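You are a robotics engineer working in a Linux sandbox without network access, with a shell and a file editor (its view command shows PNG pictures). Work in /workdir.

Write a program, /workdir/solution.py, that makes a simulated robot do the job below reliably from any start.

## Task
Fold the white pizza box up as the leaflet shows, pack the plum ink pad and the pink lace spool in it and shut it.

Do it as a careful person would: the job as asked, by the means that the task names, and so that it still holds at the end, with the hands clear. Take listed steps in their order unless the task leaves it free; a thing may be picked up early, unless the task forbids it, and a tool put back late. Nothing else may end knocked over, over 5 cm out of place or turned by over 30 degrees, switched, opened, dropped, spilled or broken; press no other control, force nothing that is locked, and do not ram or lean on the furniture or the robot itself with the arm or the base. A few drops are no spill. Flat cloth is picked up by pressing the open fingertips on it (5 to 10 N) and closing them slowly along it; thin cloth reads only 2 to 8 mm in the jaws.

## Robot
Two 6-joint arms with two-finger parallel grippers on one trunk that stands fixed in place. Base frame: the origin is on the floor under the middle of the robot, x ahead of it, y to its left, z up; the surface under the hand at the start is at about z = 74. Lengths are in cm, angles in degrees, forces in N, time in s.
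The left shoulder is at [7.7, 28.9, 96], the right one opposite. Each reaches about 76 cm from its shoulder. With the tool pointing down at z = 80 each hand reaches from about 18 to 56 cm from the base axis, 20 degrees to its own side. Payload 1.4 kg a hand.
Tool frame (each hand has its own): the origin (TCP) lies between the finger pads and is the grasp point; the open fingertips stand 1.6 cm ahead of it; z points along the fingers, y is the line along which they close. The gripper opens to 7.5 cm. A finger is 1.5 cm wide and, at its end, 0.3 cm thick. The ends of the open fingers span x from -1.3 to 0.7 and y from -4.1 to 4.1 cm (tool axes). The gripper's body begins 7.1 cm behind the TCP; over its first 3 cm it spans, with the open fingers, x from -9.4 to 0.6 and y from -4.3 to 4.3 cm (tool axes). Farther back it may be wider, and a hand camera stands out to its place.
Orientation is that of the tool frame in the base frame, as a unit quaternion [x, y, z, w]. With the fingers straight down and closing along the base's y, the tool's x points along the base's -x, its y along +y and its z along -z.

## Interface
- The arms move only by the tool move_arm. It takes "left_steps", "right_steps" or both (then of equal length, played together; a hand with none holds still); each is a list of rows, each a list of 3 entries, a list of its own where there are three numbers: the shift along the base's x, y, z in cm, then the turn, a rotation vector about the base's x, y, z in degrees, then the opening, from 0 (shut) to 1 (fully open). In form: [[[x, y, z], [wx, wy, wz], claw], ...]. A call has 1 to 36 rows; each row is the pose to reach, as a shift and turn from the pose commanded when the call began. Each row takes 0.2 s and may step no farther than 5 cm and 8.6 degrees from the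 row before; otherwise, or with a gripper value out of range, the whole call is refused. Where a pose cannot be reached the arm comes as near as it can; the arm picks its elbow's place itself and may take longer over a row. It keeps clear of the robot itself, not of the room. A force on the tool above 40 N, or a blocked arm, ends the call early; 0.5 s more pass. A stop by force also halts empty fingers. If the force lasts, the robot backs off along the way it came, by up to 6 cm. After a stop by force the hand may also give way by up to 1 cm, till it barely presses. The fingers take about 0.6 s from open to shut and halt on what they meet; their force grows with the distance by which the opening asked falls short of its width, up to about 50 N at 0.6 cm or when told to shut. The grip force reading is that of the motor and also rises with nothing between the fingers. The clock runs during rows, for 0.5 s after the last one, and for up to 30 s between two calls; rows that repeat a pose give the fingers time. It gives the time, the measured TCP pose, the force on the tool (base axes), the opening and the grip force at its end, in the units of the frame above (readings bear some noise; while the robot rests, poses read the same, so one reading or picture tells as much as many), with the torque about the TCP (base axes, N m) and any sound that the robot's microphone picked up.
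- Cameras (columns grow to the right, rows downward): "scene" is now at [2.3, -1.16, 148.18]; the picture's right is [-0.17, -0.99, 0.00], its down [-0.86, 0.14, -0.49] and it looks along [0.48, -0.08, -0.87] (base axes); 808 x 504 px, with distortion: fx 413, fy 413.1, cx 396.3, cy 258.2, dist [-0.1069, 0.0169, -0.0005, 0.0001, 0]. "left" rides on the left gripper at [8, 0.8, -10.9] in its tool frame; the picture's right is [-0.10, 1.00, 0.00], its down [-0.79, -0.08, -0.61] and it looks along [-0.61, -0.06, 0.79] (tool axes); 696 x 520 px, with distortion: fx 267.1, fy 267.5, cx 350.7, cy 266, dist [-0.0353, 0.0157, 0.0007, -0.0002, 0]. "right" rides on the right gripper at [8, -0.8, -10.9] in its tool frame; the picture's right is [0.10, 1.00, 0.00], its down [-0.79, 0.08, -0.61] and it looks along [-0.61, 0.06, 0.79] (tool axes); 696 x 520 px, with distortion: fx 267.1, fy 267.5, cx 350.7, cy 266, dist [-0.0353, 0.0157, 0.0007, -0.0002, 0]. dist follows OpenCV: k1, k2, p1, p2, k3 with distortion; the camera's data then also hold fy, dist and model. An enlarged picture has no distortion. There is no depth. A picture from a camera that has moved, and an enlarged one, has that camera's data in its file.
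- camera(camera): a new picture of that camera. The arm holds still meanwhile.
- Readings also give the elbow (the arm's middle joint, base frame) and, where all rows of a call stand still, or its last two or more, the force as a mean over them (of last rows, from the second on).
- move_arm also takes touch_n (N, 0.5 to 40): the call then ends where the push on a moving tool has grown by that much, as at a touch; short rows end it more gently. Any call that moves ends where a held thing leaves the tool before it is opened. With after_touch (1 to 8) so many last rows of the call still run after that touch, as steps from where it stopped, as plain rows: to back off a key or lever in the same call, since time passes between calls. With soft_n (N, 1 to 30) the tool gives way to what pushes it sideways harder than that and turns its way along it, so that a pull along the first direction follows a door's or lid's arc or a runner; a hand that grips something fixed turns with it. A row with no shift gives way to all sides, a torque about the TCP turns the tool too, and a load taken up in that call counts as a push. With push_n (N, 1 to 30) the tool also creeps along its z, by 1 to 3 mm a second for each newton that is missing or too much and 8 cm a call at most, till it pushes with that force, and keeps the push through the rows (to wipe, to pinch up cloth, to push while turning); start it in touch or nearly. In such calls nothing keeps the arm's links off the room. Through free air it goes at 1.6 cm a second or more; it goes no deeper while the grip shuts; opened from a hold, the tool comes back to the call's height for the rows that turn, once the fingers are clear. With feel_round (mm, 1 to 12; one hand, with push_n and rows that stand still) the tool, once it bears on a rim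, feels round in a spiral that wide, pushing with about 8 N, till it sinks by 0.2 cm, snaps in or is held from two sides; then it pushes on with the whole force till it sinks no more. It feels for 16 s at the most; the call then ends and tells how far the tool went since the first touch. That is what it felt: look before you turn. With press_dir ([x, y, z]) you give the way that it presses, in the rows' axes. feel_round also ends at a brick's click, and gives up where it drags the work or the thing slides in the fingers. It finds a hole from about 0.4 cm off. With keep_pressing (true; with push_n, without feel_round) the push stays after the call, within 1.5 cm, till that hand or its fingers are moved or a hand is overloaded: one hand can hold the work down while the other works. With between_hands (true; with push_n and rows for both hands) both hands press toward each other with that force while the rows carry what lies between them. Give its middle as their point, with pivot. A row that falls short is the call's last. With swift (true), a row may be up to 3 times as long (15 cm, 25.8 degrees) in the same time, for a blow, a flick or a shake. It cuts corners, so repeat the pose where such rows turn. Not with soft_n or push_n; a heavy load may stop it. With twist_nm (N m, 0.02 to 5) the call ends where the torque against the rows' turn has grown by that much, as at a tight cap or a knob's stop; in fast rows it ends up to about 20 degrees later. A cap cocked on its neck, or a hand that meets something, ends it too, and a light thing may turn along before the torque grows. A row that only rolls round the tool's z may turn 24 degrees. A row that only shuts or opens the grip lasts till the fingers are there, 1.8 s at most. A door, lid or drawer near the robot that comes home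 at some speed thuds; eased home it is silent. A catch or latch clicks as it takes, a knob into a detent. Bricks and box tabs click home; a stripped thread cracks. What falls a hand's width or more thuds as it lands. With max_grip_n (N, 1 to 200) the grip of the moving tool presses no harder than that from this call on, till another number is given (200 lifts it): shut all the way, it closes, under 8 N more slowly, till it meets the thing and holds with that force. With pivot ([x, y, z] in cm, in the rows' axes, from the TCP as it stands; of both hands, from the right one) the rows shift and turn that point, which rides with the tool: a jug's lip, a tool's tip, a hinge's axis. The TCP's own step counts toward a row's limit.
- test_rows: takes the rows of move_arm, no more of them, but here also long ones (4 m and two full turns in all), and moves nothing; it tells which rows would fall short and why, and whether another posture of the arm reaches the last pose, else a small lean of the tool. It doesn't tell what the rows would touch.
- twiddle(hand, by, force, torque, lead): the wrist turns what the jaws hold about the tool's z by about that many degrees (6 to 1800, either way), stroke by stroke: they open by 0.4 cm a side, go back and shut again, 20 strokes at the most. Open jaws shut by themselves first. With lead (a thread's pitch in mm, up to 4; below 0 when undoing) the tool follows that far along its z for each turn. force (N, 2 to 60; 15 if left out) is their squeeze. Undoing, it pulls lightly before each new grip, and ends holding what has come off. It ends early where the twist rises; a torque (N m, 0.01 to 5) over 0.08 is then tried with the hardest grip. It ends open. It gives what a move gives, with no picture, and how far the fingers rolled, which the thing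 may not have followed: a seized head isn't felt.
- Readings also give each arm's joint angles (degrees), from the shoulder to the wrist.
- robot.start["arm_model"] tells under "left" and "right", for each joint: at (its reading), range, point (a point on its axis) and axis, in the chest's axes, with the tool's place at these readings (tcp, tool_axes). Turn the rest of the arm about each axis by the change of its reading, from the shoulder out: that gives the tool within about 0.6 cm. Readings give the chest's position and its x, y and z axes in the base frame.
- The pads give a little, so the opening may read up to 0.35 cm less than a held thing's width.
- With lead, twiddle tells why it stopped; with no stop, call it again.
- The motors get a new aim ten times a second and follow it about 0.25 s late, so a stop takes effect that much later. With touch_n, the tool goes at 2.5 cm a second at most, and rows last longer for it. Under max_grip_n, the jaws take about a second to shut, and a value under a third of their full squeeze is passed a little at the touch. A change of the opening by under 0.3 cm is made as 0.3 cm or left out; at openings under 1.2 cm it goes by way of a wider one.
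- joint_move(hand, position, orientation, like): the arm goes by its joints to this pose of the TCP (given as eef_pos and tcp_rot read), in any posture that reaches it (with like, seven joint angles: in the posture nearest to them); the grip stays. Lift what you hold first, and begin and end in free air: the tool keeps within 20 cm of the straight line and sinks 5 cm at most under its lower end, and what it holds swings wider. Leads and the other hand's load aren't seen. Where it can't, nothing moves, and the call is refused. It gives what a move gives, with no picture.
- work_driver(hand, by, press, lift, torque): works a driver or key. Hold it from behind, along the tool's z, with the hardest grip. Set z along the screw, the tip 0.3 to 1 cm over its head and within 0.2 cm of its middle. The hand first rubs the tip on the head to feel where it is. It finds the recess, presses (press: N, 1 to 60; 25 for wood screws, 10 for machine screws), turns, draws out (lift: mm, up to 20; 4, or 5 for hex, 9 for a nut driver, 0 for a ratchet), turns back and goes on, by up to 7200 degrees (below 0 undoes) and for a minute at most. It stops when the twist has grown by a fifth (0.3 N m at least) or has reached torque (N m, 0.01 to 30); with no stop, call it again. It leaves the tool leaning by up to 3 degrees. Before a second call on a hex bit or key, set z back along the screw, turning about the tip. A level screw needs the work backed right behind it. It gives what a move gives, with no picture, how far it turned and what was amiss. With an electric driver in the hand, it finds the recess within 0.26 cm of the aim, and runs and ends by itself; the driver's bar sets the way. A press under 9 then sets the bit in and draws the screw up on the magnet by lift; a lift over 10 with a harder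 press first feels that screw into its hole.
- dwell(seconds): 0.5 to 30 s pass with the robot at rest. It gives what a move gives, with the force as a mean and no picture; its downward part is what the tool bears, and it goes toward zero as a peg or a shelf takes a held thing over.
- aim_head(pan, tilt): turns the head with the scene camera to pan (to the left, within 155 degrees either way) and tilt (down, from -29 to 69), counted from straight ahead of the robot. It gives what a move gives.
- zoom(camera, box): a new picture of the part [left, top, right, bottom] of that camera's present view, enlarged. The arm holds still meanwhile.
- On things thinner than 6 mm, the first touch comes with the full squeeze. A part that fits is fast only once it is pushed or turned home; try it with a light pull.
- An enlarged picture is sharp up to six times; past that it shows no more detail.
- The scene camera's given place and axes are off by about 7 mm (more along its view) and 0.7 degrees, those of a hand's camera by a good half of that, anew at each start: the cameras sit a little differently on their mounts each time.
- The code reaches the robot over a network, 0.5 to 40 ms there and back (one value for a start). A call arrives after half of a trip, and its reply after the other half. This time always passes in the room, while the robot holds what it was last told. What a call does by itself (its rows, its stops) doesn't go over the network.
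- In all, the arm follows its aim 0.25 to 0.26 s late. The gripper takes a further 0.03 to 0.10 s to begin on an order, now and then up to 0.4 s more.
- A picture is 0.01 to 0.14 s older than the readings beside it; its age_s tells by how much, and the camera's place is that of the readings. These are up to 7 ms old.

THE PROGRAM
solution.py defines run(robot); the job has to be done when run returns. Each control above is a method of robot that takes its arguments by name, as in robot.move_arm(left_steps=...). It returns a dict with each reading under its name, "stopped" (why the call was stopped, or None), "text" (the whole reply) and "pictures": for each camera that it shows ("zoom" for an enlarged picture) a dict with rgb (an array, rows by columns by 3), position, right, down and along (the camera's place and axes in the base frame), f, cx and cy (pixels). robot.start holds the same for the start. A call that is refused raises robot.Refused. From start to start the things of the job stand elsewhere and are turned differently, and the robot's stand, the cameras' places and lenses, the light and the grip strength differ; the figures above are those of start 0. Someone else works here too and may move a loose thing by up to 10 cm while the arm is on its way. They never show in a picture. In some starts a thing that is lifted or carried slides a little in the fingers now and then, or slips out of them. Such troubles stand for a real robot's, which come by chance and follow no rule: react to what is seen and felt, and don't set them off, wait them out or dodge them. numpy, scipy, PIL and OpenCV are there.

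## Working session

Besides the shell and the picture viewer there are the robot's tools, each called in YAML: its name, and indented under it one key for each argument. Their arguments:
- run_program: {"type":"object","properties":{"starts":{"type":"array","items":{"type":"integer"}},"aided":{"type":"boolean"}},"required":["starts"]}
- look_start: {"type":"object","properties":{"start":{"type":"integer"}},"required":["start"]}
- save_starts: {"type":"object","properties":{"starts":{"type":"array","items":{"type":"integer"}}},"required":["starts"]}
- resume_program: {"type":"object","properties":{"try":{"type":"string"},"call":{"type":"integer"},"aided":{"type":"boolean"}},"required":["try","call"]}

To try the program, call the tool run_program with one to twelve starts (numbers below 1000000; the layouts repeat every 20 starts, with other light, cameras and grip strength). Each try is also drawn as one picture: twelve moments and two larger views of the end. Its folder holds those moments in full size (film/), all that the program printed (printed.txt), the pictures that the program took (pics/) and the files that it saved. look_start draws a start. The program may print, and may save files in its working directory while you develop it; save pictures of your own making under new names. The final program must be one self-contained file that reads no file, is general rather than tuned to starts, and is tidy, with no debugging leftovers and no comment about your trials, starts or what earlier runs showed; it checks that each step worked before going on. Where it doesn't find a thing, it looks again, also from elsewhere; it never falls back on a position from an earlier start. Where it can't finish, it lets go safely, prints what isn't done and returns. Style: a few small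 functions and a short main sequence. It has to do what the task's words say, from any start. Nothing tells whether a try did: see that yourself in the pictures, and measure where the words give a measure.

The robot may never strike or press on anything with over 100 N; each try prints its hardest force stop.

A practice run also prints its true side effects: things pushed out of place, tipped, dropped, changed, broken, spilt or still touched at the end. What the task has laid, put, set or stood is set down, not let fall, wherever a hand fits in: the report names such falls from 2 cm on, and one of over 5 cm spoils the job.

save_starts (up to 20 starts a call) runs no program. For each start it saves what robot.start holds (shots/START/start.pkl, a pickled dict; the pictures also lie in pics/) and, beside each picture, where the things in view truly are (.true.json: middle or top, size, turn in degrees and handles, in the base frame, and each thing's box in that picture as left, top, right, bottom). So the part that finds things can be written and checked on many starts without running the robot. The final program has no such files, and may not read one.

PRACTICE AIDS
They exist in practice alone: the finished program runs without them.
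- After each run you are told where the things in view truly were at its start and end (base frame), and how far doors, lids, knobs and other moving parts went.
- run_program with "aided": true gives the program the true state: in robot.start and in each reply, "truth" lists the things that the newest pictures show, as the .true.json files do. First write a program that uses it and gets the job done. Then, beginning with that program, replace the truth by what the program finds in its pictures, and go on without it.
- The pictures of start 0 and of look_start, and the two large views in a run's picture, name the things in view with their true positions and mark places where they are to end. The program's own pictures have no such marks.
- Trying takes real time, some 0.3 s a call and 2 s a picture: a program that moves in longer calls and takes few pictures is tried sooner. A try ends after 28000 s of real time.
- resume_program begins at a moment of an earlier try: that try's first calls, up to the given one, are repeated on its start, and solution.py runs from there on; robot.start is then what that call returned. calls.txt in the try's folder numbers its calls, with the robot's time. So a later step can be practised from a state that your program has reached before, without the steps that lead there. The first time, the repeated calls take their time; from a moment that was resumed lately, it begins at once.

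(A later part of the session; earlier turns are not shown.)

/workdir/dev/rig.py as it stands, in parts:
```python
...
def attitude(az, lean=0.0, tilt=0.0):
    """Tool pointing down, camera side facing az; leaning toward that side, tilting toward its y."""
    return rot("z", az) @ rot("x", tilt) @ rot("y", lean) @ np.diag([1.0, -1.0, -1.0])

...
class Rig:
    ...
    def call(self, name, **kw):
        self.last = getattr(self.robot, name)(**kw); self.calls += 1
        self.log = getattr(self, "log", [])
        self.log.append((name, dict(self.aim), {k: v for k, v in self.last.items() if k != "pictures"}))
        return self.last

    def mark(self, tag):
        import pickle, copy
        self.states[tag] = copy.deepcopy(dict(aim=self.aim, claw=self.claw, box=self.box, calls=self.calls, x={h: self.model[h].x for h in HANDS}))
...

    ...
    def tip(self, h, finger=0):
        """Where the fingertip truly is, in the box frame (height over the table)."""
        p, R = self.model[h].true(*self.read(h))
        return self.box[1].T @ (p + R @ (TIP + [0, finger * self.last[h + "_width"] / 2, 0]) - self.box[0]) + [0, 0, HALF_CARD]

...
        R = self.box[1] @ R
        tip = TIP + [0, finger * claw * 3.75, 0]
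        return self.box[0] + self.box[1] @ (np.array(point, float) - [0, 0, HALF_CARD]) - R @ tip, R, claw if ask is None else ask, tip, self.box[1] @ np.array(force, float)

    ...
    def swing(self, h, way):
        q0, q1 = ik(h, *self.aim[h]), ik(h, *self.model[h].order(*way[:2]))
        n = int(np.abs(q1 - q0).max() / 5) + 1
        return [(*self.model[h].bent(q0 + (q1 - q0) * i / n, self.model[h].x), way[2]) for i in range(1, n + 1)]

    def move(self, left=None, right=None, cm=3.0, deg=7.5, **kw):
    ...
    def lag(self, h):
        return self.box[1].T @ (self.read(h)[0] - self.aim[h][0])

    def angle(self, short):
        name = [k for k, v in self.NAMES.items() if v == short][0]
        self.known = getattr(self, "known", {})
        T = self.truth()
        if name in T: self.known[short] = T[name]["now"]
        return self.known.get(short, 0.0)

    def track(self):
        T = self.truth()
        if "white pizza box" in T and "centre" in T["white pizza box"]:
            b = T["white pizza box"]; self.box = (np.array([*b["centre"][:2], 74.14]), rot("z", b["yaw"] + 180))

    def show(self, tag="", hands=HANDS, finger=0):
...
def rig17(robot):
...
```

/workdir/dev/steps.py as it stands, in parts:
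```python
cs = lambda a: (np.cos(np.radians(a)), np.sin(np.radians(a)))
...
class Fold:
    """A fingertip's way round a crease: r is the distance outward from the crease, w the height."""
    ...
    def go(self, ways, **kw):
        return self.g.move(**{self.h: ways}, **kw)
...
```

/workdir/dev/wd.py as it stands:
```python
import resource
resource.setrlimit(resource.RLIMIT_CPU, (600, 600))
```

resume_program:
  try: "016_start17"
  call: 26
  aided: true

```text
start 17: the program ran to its end; ended at 97 s after 14 calls; force stops 0; side effects: kit box is still touched; picture: runs/020_start17/film.png
truly, at the start (base frame, cm): white pizza box middle [36.2, 5.1, 74.1], turned 178.0 degrees; plum ink pad middle [47.3, 34.3, 74.8], turned -69.0 degrees; white pizza box inside top [36.2, 4.9, 74.3], turned 178.0 degrees; pink lace spool middle [47.8, -30.7, 74.9], turned -83.0 degrees; white pizza box wall top middle [36.7, 18.2, 74.1], turned to -0.0 degrees (shut 90.0, open 0.0); white pizza box front wall middle [36.6, 15.4, 74.1], turned to -0.0 degrees (shut 90.0, open 0.0); white pizza box inner wall middle [36.8, 20.9, 74.1], turned to 0.0 degrees (shut 90.0, open 0.0); white pizza box lid middle [35.5, -15.0, 74.1], turned to 0.0 degrees (shut 90.0, open 0.0); white pizza box back wall middle [35.8, -5.2, 74.1], turned to -0.0 degrees (shut 90.0, open 0.0); white pizza box right lid wing middle [25.4, -14.9, 74.1], turned to 0.0 degrees (shut 90.0, open 0.0); white pizza box right back ear middle [24.8, -4.8, 74.1], turned to 0.0 degrees (shut 90.0, open 0.0); white pizza box right front ear middle [25.5, 16.0, 74.1], turned to -0.0 degrees (shut 90.0, open 0.0); white pizza box left front ear middle [47.6, 15.2, 74.1], turned to -0.0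 degrees (shut 90.0, open 0.0); white pizza box lid flap middle [35.1, -24.3, 74.1], turned to 0.0 degrees (shut 90.0, open 0.0); white pizza box left lid wing middle [45.5, -15.7, 74.1], turned to 0.0 degrees (shut 90.0, open 0.0); white pizza box left back ear middle [46.9, -5.6, 74.1], turned to 0.0 degrees (shut 90.0, open 0.0)
truly, at the end (base frame, cm): white pizza box middle [34.5, 5.3, 74.1], turned -169.0 degrees; plum ink pad middle [47.3, 34.3, 74.8], turned -69.0 degrees; white pizza box inside top [34.6, 5.1, 74.3], turned -169.0 degrees; pink lace spool middle [47.8, -30.7, 74.9], turned -83.0 degrees; white pizza box back wall middle [36.5, -4.8, 74.2], turned to 0.0 degrees (shut 90.0, open 0.0); white pizza box left front ear middle [43.8, 15.7, 76.9], turned to 72.7 degrees (shut 90.0, open 0.0); white pizza box left side middle [45.4, 7.4, 74.1], turned to 0.0 degrees (shut 90.0, open 0.0); white pizza box left back ear middle [47.3, -2.7, 74.2], turned to 0.0 degrees (shut 90.0, open 0.0); white pizza box lid middle [38.3, -14.5, 74.2], turned to -0.0 degrees (shut 90.0, open 0.0); white pizza box right back ear middle [25.6, -6.8, 74.2], turned to 0.1 degrees (shut 90.0, open 0.0); white pizza box right side middle [23.7, 3.2, 74.2], turned to 0.0 degrees (shut 90.0, open 0.0); white pizza box left lid wing middle [48.2, -12.9, 74.2], turned to 0.0 degrees (shut 90.0, open 0.0); white pizza box front wall middle [32.6, 15.5, 74.2], turned to 0.0 degrees (shut 90.0, open 0.0); white pizza box wall top middle [32.1, 18.1, 74.2], turned to 0.0 degrees (shut 90.0, open 0.0); white pizza box inner wall middle [31.6, 20.8, 74.2], turned to -0.0 degrees (shut 90.0, open 0.0); white pizza box right lid wing middle [28.5, -16.6, 74.2], turned to 0.0 degrees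 (shut 90.0, open 0.0)
truly, parts that move: white pizza box wall top turns from 90 (shut) to 0 (open) degrees: -0 at the start, -0 to -0 on the way, 0 at the end; white pizza box front wall turns from 90 (shut) to 0 (open) degrees: -0 at the start, -0 to -0 on the way, 0 at the end; white pizza box inner wall turns from 90 (shut) to 0 (open) degrees: 0 at the start, 0 to 0 on the way, -0 at the end; white pizza box lid turns from 90 (shut) to 0 (open) degrees: 0 at the start, 0 to 0 on the way, -0 at the end; white pizza box back wall turns from 90 (shut) to 0 (open) degrees: -0 at the start, -0 to -0 on the way, 0 at the end; white pizza box right lid wing turns from 90 (shut) to 0 (open) degrees: 0 at the start, 0 to 0 on the way, 0 at the end; white pizza box right back ear turns from 90 (shut) to 0 (open) degrees: 0 at the start, 0 to 0.1 on the way, 0.1 at the end; white pizza box right front ear turns from 90 (shut) to 0 (open) degrees: -0 at the start, -0 to -0 on the way, -0 at the end
ready#27 L[13.91 9.41 2.4 ] e[-0.1 0.1 -0.2] F[7 0 -1] w7.5 g0 box[0. 0. -0.] -2 t0 fFe=73
push 13#28 L[13.38 9.39 2.51] e[0.4 0.1 -0.1] F[5 -1 -1] w7.5 g0 box[0. 0. -0.] -2 t0 far=1 fFe=73
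push 12#29 L[12.98 9.18 3.13] e[0.9 -0.1 0.2] F[6 1 -1] w7.5 g0 box[0. 0. -0.] -2 t0 far=6 fFe=73
push 11#30 L[12.59 8.9 3.64] e[1.5 -0.3 0.3] F[6 -1 -1] w7.5 g0 box[-0.1 0.1 -0. ] -2 t0 far=6 fFe=73
push 10#31 L[11.71 9.05 4. ] e[1.6 -0.2 0.3] F[6 0 -1] w7.5 g0 box[-0.5 0.2 -0. ] 0 t0 far=8 fFe=77
push 9#32 L[10.69 9.14 4.39] e[1.6 -0.1 0.3] F[6 0 -1] w7.5 g0 box[-0.9 0.1 -0. ] 3 t0 far=10 fFe=84
push 8#33 L[9.6 9.31 4.65] e[1.5 0.1 0.2] F[5 0 -1] w7.5 g0 box[-1.5 -0.2 -0. ] 6 t0 far=11 fFe=88
push 7#34 L[8.59 9.2 4.99] e[1.5 -0. 0.2] F[6 0 -1] w7.5 g0 box[-1.9 -0.4 -0. ] 9 t0 far=13 fFe=91
push 6#35 L[7.83 9.32 5.41] e[1.7 0.1 0.3] F[5 0 0] w7.5 g0 box[-2.1 -0.6 -0. ] 11 t0 far=11 fFe=89
ease 8#37 L[8.93 9.41 4.71] e[0.9 0.1 0.4] F[-3 0 2] w7.5 g0 box[-2.1 -0.6 -0. ] 11 t0 far=1 fFe=91
ease 10#38 L[10.02 9.31 4.35] e[0. -0. 0.] F[-4 0 2] w7.5 g0 box[-2.1 -0.6 -0. ] 11 t0 fFe=73
ease 12#39 L[11.99 9.31 4.35] e[-0. -0. 0.1] F[-4 1 0] w7.5 g0 box[-2.1 -0.6 -0. ] 11 t0 fFe=73
ease 15#40 L[15.05 9.29 4.48] e[0. -0. 0.2] F[-6 1 1] w7.5 g0 box[-2.1 -0.6 -0. ] 11 t0 fFe=73
MARK x 40
```

```bash
cd /workdir
cat > dev/e13.py <<'E'
def run(robot):
    g = rig17(robot)
    R = attitude(-90, 20); hp = (-4, -1)
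    g.move(right=g.swing("right", g.way((*hp, 9), R)) + [g.way((*hp, 1.0), R)])
    g.move(right=[g.way((*hp, -0.2), R), g.way((*hp, 0.2), R, force=(4, 0, -22))], cm=.4); g.show("held", ["right"])
    g.mark("held")
    for lean, N in ((2, 8), (25, 8), (25, 13)):
        g.track()
        f = Fold(g, "left", (8.65, 1), (1, 0), 4.8, 90, lean, "far"); L = 4.8
        W = lambda r, w, **k: f.way(r, w, **{"opening": 6, "tilt": 6.5, **k})
        f.go(g.swing("left", W(L + 1.2, 4)) + [W(L + 1.2, 0.8)])
        f.go([W(L + 1.2, -0.45)], cm=.35)
        floor = f.tip()[1] + 0.3 * (g.lag("left")[2] - 0.15)
        f.go([W(L + 1.6, floor + 0.6), W(L + 1.0, floor + .2), W(L + .3, floor + .1), W(L - .2, floor + .05)], cm=.3); f.show(f"floor {floor:.2f}")
        f.go([W(L, floor, N=N, down=2)], cm=.4); f.show("in")
        g.call("zoom", camera="left", box=[350, 190, 470, 280])
        for a in (4, 8, 12, 17, 23, 30, 40, 55):
            f.go([W(L * cs(a)[0] + .14 * cs(a)[1], floor + L * cs(a)[1], N=N, down=-min(a / 3, 4) + N * cs(a)[1])], cm=.3); f.show(f"arc {a}")
            if a > 4 and g.angle("far") < 2: break
        f.go([W(L + 1.2, 4)]); g.show("rest", [])
        if g.angle("far") > 5: break
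    g.mark("x")
E
timeout 120 python3 dev/mk.py e13.py 006_start17 ready
```

```text
resume call 4Traceback (most recent call last):
  File "/workdir/dev/mk.py", line 34, in <module>
    with contextlib.redirect_stdout(io.StringIO()): G['run'](f)
                                                    ~~~~~~~~^^^
  File "<string>", line 465, in run
  File "<string>", line 318, in swing
  File "<string>", line 207, in order
  File "<string>", line 201, in true
  File "<string>", line 193, in bent
TypeError: 'NoneType' object is not subscriptable
```

```bash
cd /workdir; ls; ls dev runs
```

```text
dev
pics
runs
shots
solution.py
start0
dev:
boxm.py
build.sh
cal.py
e1.py
e10.py
e11.py
e12.py
e13.py
e2.py
e3.py
e4.py
e5.py
e6.py
e7.py
e8.py
e9.py
errm.py
flatfit.py
g3.py
kin.py
mk.py
mot.py
rig.py
steps.py
viz.py
wd.py

runs:
002_start17
003_start17
004_start17
004_start37
005_start17
005_start37
006_start17
007_start17
008_start17
009_start17
010_start17
011_start17
012_start17
013_start17
014_start17
015_start17
016_start17
017_start17
018_start17
019_start17
020_start17
```

```bash
cd /workdir; cat dev/rig.py; cat dev/steps.py; cat dev/e13.py; cat dev/mk.py
```

```text
np.set_printoptions(precision=2, suppress=True, linewidth=200)
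HANDS = ("left", "right")
TABLE = 74.0

def attitude(az, lean=0.0, tilt=0.0):
    """Tool pointing down, camera side facing az; leaning toward that side, tilting toward its y."""
    return rot("z", az) @ rot("x", tilt) @ rot("y", lean) @ np.diag([1.0, -1.0, -1.0])

STIFF = np.array([200, 200, 150, 9.5, 10, 9.5])

def jacobian(hand, q, point):
    def place(q):
        p, R = links(hand, q)[4:]
        return p + R @ point
    return np.column_stack([place(q + 0.01 * e) - place(q) for e in np.eye(6)]) / np.radians(0.01) / 100

class Rig:
    def __init__(self, robot, state=None):
        self.robot, self.last = robot, robot.start
        self.model = {h: ArmModel(h) for h in HANDS}
        self.aim = {h: self.read(h) for h in HANDS}
        self.claw = {h: min(1.0, self.last[h + "_width"] / 7.5) for h in HANDS}
        self.box = None
        self.calls = 0
        self.states = {}
        if state:
            self.aim, self.claw, self.box, self.calls = state["aim"], state["claw"], state["box"], state["calls"]
            for h in HANDS: self.model[h].x = state["x"][h]

    def call(self, name, **kw):
        self.last = getattr(self.robot, name)(**kw); self.calls += 1
        self.log = getattr(self, "log", [])
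        self.log.append((name, dict(self.aim), {k: v for k, v in self.last.items() if k != "pictures"}))
        return self.last

    def mark(self, tag):
        import pickle, copy
        self.states[tag] = copy.deepcopy(dict(aim=self.aim, claw=self.claw, box=self.box, calls=self.calls, x={h: self.model[h].x for h in HANDS}))
        pickle.dump(self.states, open("states.pkl", "wb")); pickle.dump(getattr(self, "log", []), open("log.pkl", "wb")); print("MARK", tag, self.calls)

    def read(self, h):
        return np.array(self.last[h + "_eef_pos"], float), Rot.from_quat(self.last[h + "_tcp_rot"]).as_matrix()

    def tip(self, h, finger=0):
        """Where the fingertip truly is, in the box frame (height over the table)."""
        p, R = self.model[h].true(*self.read(h))
        return self.box[1].T @ (p + R @ (TIP + [0, finger * self.last[h + "_width"] / 2, 0]) - self.box[0]) + [0, 0, HALF_CARD]

    def way(self, point, R, claw=0.0, finger=0, ask=None, force=(0, 0, 0)):
        R = self.box[1] @ R
        tip = TIP + [0, finger * claw * 3.75, 0]
        return self.box[0] + self.box[1] @ (np.array(point, float) - [0, 0, HALF_CARD]) - R @ tip, R, claw if ask is None else ask, tip, self.box[1] @ np.array(force, float)

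    def path(self, h, ways, cm, deg):
        p0, R0 = self.aim[h]
        out = []
        for p, R, claw, *push in ways:
            p, R = self.model[h].order(p, R)
            if push and push[1].any():
                q = ik(h, p, R)
                p, R = links(h, q + np.degrees(jacobian(h, q, push[0]).T @ push[1] / STIFF))[4:]
            spin = turn_of(R @ R0.T)
            n = max(1, int(np.ceil(max(np.linalg.norm(p - p0) / cm, np.linalg.norm(spin) / deg) - 1e-6)))
            out += [(p0 + (p - p0) * i / n, turn(spin * i / n) @ R0, claw) for i in range(1, n + 1)]
            p0, R0 = p, R
        return out

    def swing(self, h, way):
        q0, q1 = ik(h, *self.aim[h]), ik(h, *self.model[h].order(*way[:2]))
        n = int(np.abs(q1 - q0).max() / 5) + 1
        return [(*self.model[h].bent(q0 + (q1 - q0) * i / n, self.model[h].x), way[2]) for i in range(1, n + 1)]

    def move(self, left=None, right=None, cm=3.0, deg=7.5, **kw):
        paths = {h: self.path(h, w, cm, deg) for h, w in (("left", left), ("right", right)) if w}
        n = max(map(len, paths.values()))
        paths = {h: p + p[-1:] * (n - len(p)) for h, p in paths.items()}
        for k in range(0, n, 36):
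            rows = {}
            for h, path in paths.items():
                p0, R0 = self.aim[h]
                rows[h + "_steps"] = [[(p - p0).tolist(), turn_of(R @ R0.T).tolist(), float(c)] for p, R, c in path[k:k + 36]]
                p, R, self.claw[h] = path[k:k + 36][-1]
                self.aim[h] = (p, R)
            self.call("move_arm", **rows, **kw)
            short = [l for l in self.last["text"].split("\n") if "out of reach" in l]
            for l in self.last["text"].split("\n"):
                if "sound" in l or "heard" in l or "microphone" in l: print("SOUND", l)
            if self.last["stopped"] or short:
                print("STOPPED", self.last["stopped"], short)
                for h in paths:
                    if self.last["stopped"] or any(l.startswith(h) for l in short): self.aim[h] = self.read(h)
                return False
        return True

    NAMES = {"left side": "far", "right side": "near", "left front ear": "fFe", "right front ear": "nFe", "left back ear": "fBe", "right back ear": "nBe", "front wall": "front", "wall top": "top", "inner wall": "inner", "back wall": "back", "lid": "lid", "lid flap": "flap", "left lid wing": "fW", "right lid wing": "nW"}
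    def truth(self):
        t = self.last.get("truth") or []
        return {x["name"].replace("white pizza box ", ""): x for x in (t["things"] if isinstance(t, dict) else t)}

    def lag(self, h):
        return self.box[1].T @ (self.read(h)[0] - self.aim[h][0])

    def angle(self, short):
        name = [k for k, v in self.NAMES.items() if v == short][0]
        self.known = getattr(self, "known", {})
        T = self.truth()
        if name in T: self.known[short] = T[name]["now"]
        return self.known.get(short, 0.0)

    def track(self):
        T = self.truth()
        if "white pizza box" in T and "centre" in T["white pizza box"]:
            b = T["white pizza box"]; self.box = (np.array([*b["centre"][:2], 74.14]), rot("z", b["yaw"] + 180))

    def show(self, tag="", hands=HANDS, finger=0):
        s = "%s#%d" % (tag, self.calls)
        for h in hands:
            s += " %s%s e%s F%s w%.1f g%.0f" % (h[0].upper(), np.round(self.tip(h, finger), 2), np.round(self.box[1].T @ (self.read(h)[0] - self.aim[h][0]), 1), np.round(self.box[1].T @ self.last[h + "_wrist_force"]).astype(int), self.last[h + "_width"], self.last[h + "_grip_force"])
        T = self.truth()
        if "white pizza box" in T:
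            b = T["white pizza box"]; s += " box%s %d t%s" % (np.round(self.box[1].T @ (b["centre"] - self.box[0]), 1), (b["yaw"] + 360) % 360 - 180, b["tilt"])
        s += " " + " ".join("%s=%.0f" % (v, T[k]["now"]) for k, v in self.NAMES.items() if k in T and abs(T[k]["now"]) >= 0.5)
        import re
        print(re.sub(r"\[ +", "[", re.sub(" +", " ", s)))

    def snap(self, cam="scene", at=(0, 0, 2), half=90):
        if cam != "scene": return self.call("camera", camera=cam)["pictures"][cam]
        if not hasattr(self, "scene"): self.scene = Camera(self.call("camera", camera="scene")["pictures"]["scene"])
        x, y = self.scene.pixels(self.box[0] + self.box[1] @ np.array(at, float))[0]
        return self.call("zoom", camera="scene", box=[int(x - half), int(y - half * .62), int(x + half), int(y + half * .62)])["pictures"]["zoom"]

def rig17(robot):
    g = Rig(robot, STATE)
    if STATE: return g
    g.model["left"].x = np.array([3.3, -0.47, -0.7, 0.29, -1.33, 0.56, 0.64, -0.19, 7.38, 1.37, -1.23, 0.29, 0.58, 0.96, -0.74, -0.05, 0.34, 0.3, 0.03, 0.12, -0.23])
    g.model["right"].x = np.array([-0.05, 0.29, -0.03, 0.24, -1.23, 0.1, 0.3, 0.41, -0.91, 0.67, -0.77, 0.32, 0.58, 0.97, -0.65, 0.04, 0.26, -0.28, 0.0, 0.51, -0.27])
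    g.box = (np.array([36.2, 5.1, 74.14]), rot("z", -2.2))
    g.move(**{h: g.swing(h, g.way((0, 30 * SIGN[h], 16), attitude(90 * SIGN[h], 25))) for h in HANDS})
    g.call("aim_head", pan=5, tilt=63)
    g.snap(half=150); g.mark("ready")
    return g
cs = lambda a: (np.cos(np.radians(a)), np.sin(np.radians(a)))

def hold(g, h, u, v, lean=25, N=20):
    R = attitude(90 * SIGN[h], lean)
    g.move(**{h: g.swing(h, g.way((u, v, 9), R)) + [g.way((u, v, 1.0), R)]})
    g.move(**{h: [g.way((u, v, 0.0), R), g.way((u, v, 0.2), R, force=(0, 0, -N))]}, cm=.4)

def unhold(g, h, u, v, lean=25):
    R = attitude(90 * SIGN[h], lean)
    g.move(**{h: [g.way((u, v, 0.1), R), g.way((u, v, 1.0), R)]}, cm=.4)
    g.move(**{h: [g.way((u, v, 9), R)]})

def park(g, h):
    g.move(**{h: g.swing(h, g.way((0, 30 * SIGN[h], 16), attitude(90 * SIGN[h], 25)))})

class Fold:
    """A fingertip's way round a crease: r is the distance outward from the crease, w the height."""
    def __init__(self, g, h, crease, out, length, az, lean, name):
        self.g, self.h, self.crease, self.out, self.length, self.az, self.lean, self.name = g, h, np.array([*crease, 0.0]), np.array([*out, 0.0]), length, az, lean, name
        self.finger = int(np.sign(attitude(az)[:, 1] @ self.out))
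    def way(self, r, w, opening=6.0, tilt=4, N=0, down=0):
        R = attitude(self.az, self.lean, self.finger * tilt)
        return self.g.way(self.crease + r * self.out + [0, 0, w], R, opening / 7.5, self.finger, force=-N * self.out - [0, 0, down])
    def go(self, ways, **kw):
        return self.g.move(**{self.h: ways}, **kw)
    def tip(self):
        t = self.g.tip(self.h, self.finger)
        return (t - self.crease) @ self.out, t[2]
    def show(self, tag):
        self.g.show(tag, [self.h], self.finger)
    def lift(self, N=4, upto=70, verbose=True, tilt=4, opening=6.0):
        L = self.length
        W = lambda r, w, **k: self.way(r, w, **{"opening": opening, "tilt": tilt, **k})
        self.go(self.g.swing(self.h, W(L + 1.8, 9)) + [W(L + 1.8, 0.8)])
        self.go([W(L + 1.8, -0.45)], cm=.35)
        floor = self.tip()[1] + 0.3 * (self.g.lag(self.h)[2] - 0.15)
        if verbose: self.show(f"floor {floor:.2f}")
        self.go([W(L + 2.0, floor + 0.6)])
        bias = 0.0
        for r, w in ((1.3, 0.25), (0.8, 0.1), (0.35, 0.05)):
            self.go([W(L + r, floor + w + bias)], cm=.3)
            if verbose: self.show(f"hover {floor + w:.2f} bias {bias:.2f}")
            bias += floor + w - self.tip()[1]
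        self.go([W(L - 0.3, floor + 0.03 + bias), W(L, floor + bias, N=N, down=1)], cm=.3); self.show("in")
        def arc(a):
            k = np.clip((60 - a) / 30, 0, 1)
            return W(L * cs(a)[0] + .14 * cs(a)[1], floor + L * cs(a)[1] - 0.8 * np.clip((a - 40) / 40, 0, 1), N=0.7 + (N - 0.7) * k, opening=np.interp(a, (20, 70), (opening, 2.5)))
        for part in ((5, 10), (20, 30), (40, 50, 60, 70)) if verbose else ((5, 10, 20, 30, 40, 50, 60, 70),):
            if part[0] > upto: break
            self.go([arc(a) for a in part if a <= upto], cm=.35); self.show(f"arc {part[-1]}")
    def over(self, a0, a1, seconds, r=None):
        r = r or self.length - 0.8
        def arc(a):
            c, s = cs(a)
            return self.way((self.length if a < 90 else r) * c + .14 * s, .14 + r * s - .14 * c, 2.5, 0, N=0.7)
        self.go([arc(a) for a in np.linspace(a0, a1, 8)], cm=.8); self.show(f"over {a1}")
        if seconds: self.g.call("dwell", seconds=seconds)
        self.go([arc(a) for a in np.linspace(a1, a0 - 10, 8)], cm=1.2); self.show(f"rest after {seconds} s")
    def leave(self):
        self.go([self.way(self.length * .6 + 1, 4, 5), self.way(self.length * .6 + 1, 9, 5)])
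def run(robot):
    g = rig17(robot)
    R = attitude(-90, 20); hp = (-4, -1)
    g.move(right=g.swing("right", g.way((*hp, 9), R)) + [g.way((*hp, 1.0), R)])
    g.move(right=[g.way((*hp, -0.2), R), g.way((*hp, 0.2), R, force=(4, 0, -22))], cm=.4); g.show("held", ["right"])
    g.mark("held")
    for lean, N in ((2, 8), (25, 8), (25, 13)):
        g.track()
        f = Fold(g, "left", (8.65, 1), (1, 0), 4.8, 90, lean, "far"); L = 4.8
        W = lambda r, w, **k: f.way(r, w, **{"opening": 6, "tilt": 6.5, **k})
        f.go(g.swing("left", W(L + 1.2, 4)) + [W(L + 1.2, 0.8)])
        f.go([W(L + 1.2, -0.45)], cm=.35)
        floor = f.tip()[1] + 0.3 * (g.lag("left")[2] - 0.15)
        f.go([W(L + 1.6, floor + 0.6), W(L + 1.0, floor + .2), W(L + .3, floor + .1), W(L - .2, floor + .05)], cm=.3); f.show(f"floor {floor:.2f}")
        f.go([W(L, floor, N=N, down=2)], cm=.4); f.show("in")
        g.call("zoom", camera="left", box=[350, 190, 470, 280])
        for a in (4, 8, 12, 17, 23, 30, 40, 55):
            f.go([W(L * cs(a)[0] + .14 * cs(a)[1], floor + L * cs(a)[1], N=N, down=-min(a / 3, 4) + N * cs(a)[1])], cm=.3); f.show(f"arc {a}")
            if a > 4 and g.angle("far") < 2: break
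        f.go([W(L + 1.2, 4)]); g.show("rest", [])
        if g.angle("far") > 5: break
    g.mark("x")
#!/usr/bin/env python3
"""mk.py exp.py [run tag]: build a test solution, optionally with the saved state of an earlier run"""
import sys,pickle,base64
D='/workdir/dev/'
src=''.join(open(D+f).read()+'\n' for f in ['wd.py','kin.py','boxm.py','cal.py','rig.py','steps.py'])
state='STATE=None\n'
if len(sys.argv)>2:
    st=pickle.load(open(f'/workdir/runs/{sys.argv[2]}/states.pkl','rb'))[sys.argv[3]]
    state=f'import pickle,base64\nSTATE=pickle.loads(base64.b64decode({base64.b64encode(pickle.dumps(st))!r}))\n'; print('resume call',st['calls'])
src+=state+open(D+sys.argv[1]).read()
open('/workdir/solution.py','w').write(src)
# dry run with an ideal robot
import signal; signal.alarm(100)
import os,io,contextlib; os.chdir('/tmp')
G={}; exec(src,G)
import numpy as np
class Fake:
    def __init__(s):
        s.start=pickle.load(open('/workdir/shots/17/start.pkl','rb')); s.start['pictures']['zoom']=s.start['pictures']['scene']; s.r=dict(s.start); s.rows=0
        s.aim=dict(G['STATE']['aim']) if G['STATE'] else {h:(np.array(s.r[h+'_eef_pos']),G['Rot'].from_quat(s.r[h+'_tcp_rot']).as_matrix()) for h in('left','right')}
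        s.worst={'left':(99,),'right':(99,)}
    def move_arm(s,**k):
        for h in s.aim:
            if h+'_steps' in k:
                p0,R0=s.aim[h]; s.rows+=len(k[h+'_steps'])
                for d,w,c in k[h+'_steps']:
                    p,R=p0+d,G['turn'](w)@R0; s.worst[h]=min(s.worst[h],(round(G['margin'](h,p,R),1),np.round(G['ik'](h,p,R)).tolist()))
                s.aim[h]=(p,R); s.r[h+'_eef_pos']=p; s.r[h+'_tcp_rot']=G['Rot'].from_matrix(R).as_quat(); s.r[h+'_width']=7.5*c
        return dict(s.r)
    def __getattr__(s,n): return lambda **k: dict(s.r)
import collections
G["Rig"].truth=lambda s: collections.defaultdict(lambda:{"now":50.})
f=Fake()
with contextlib.redirect_stdout(io.StringIO()): G['run'](f)
print('dry ok, rows',f.rows,'worst margins',f.worst)
```

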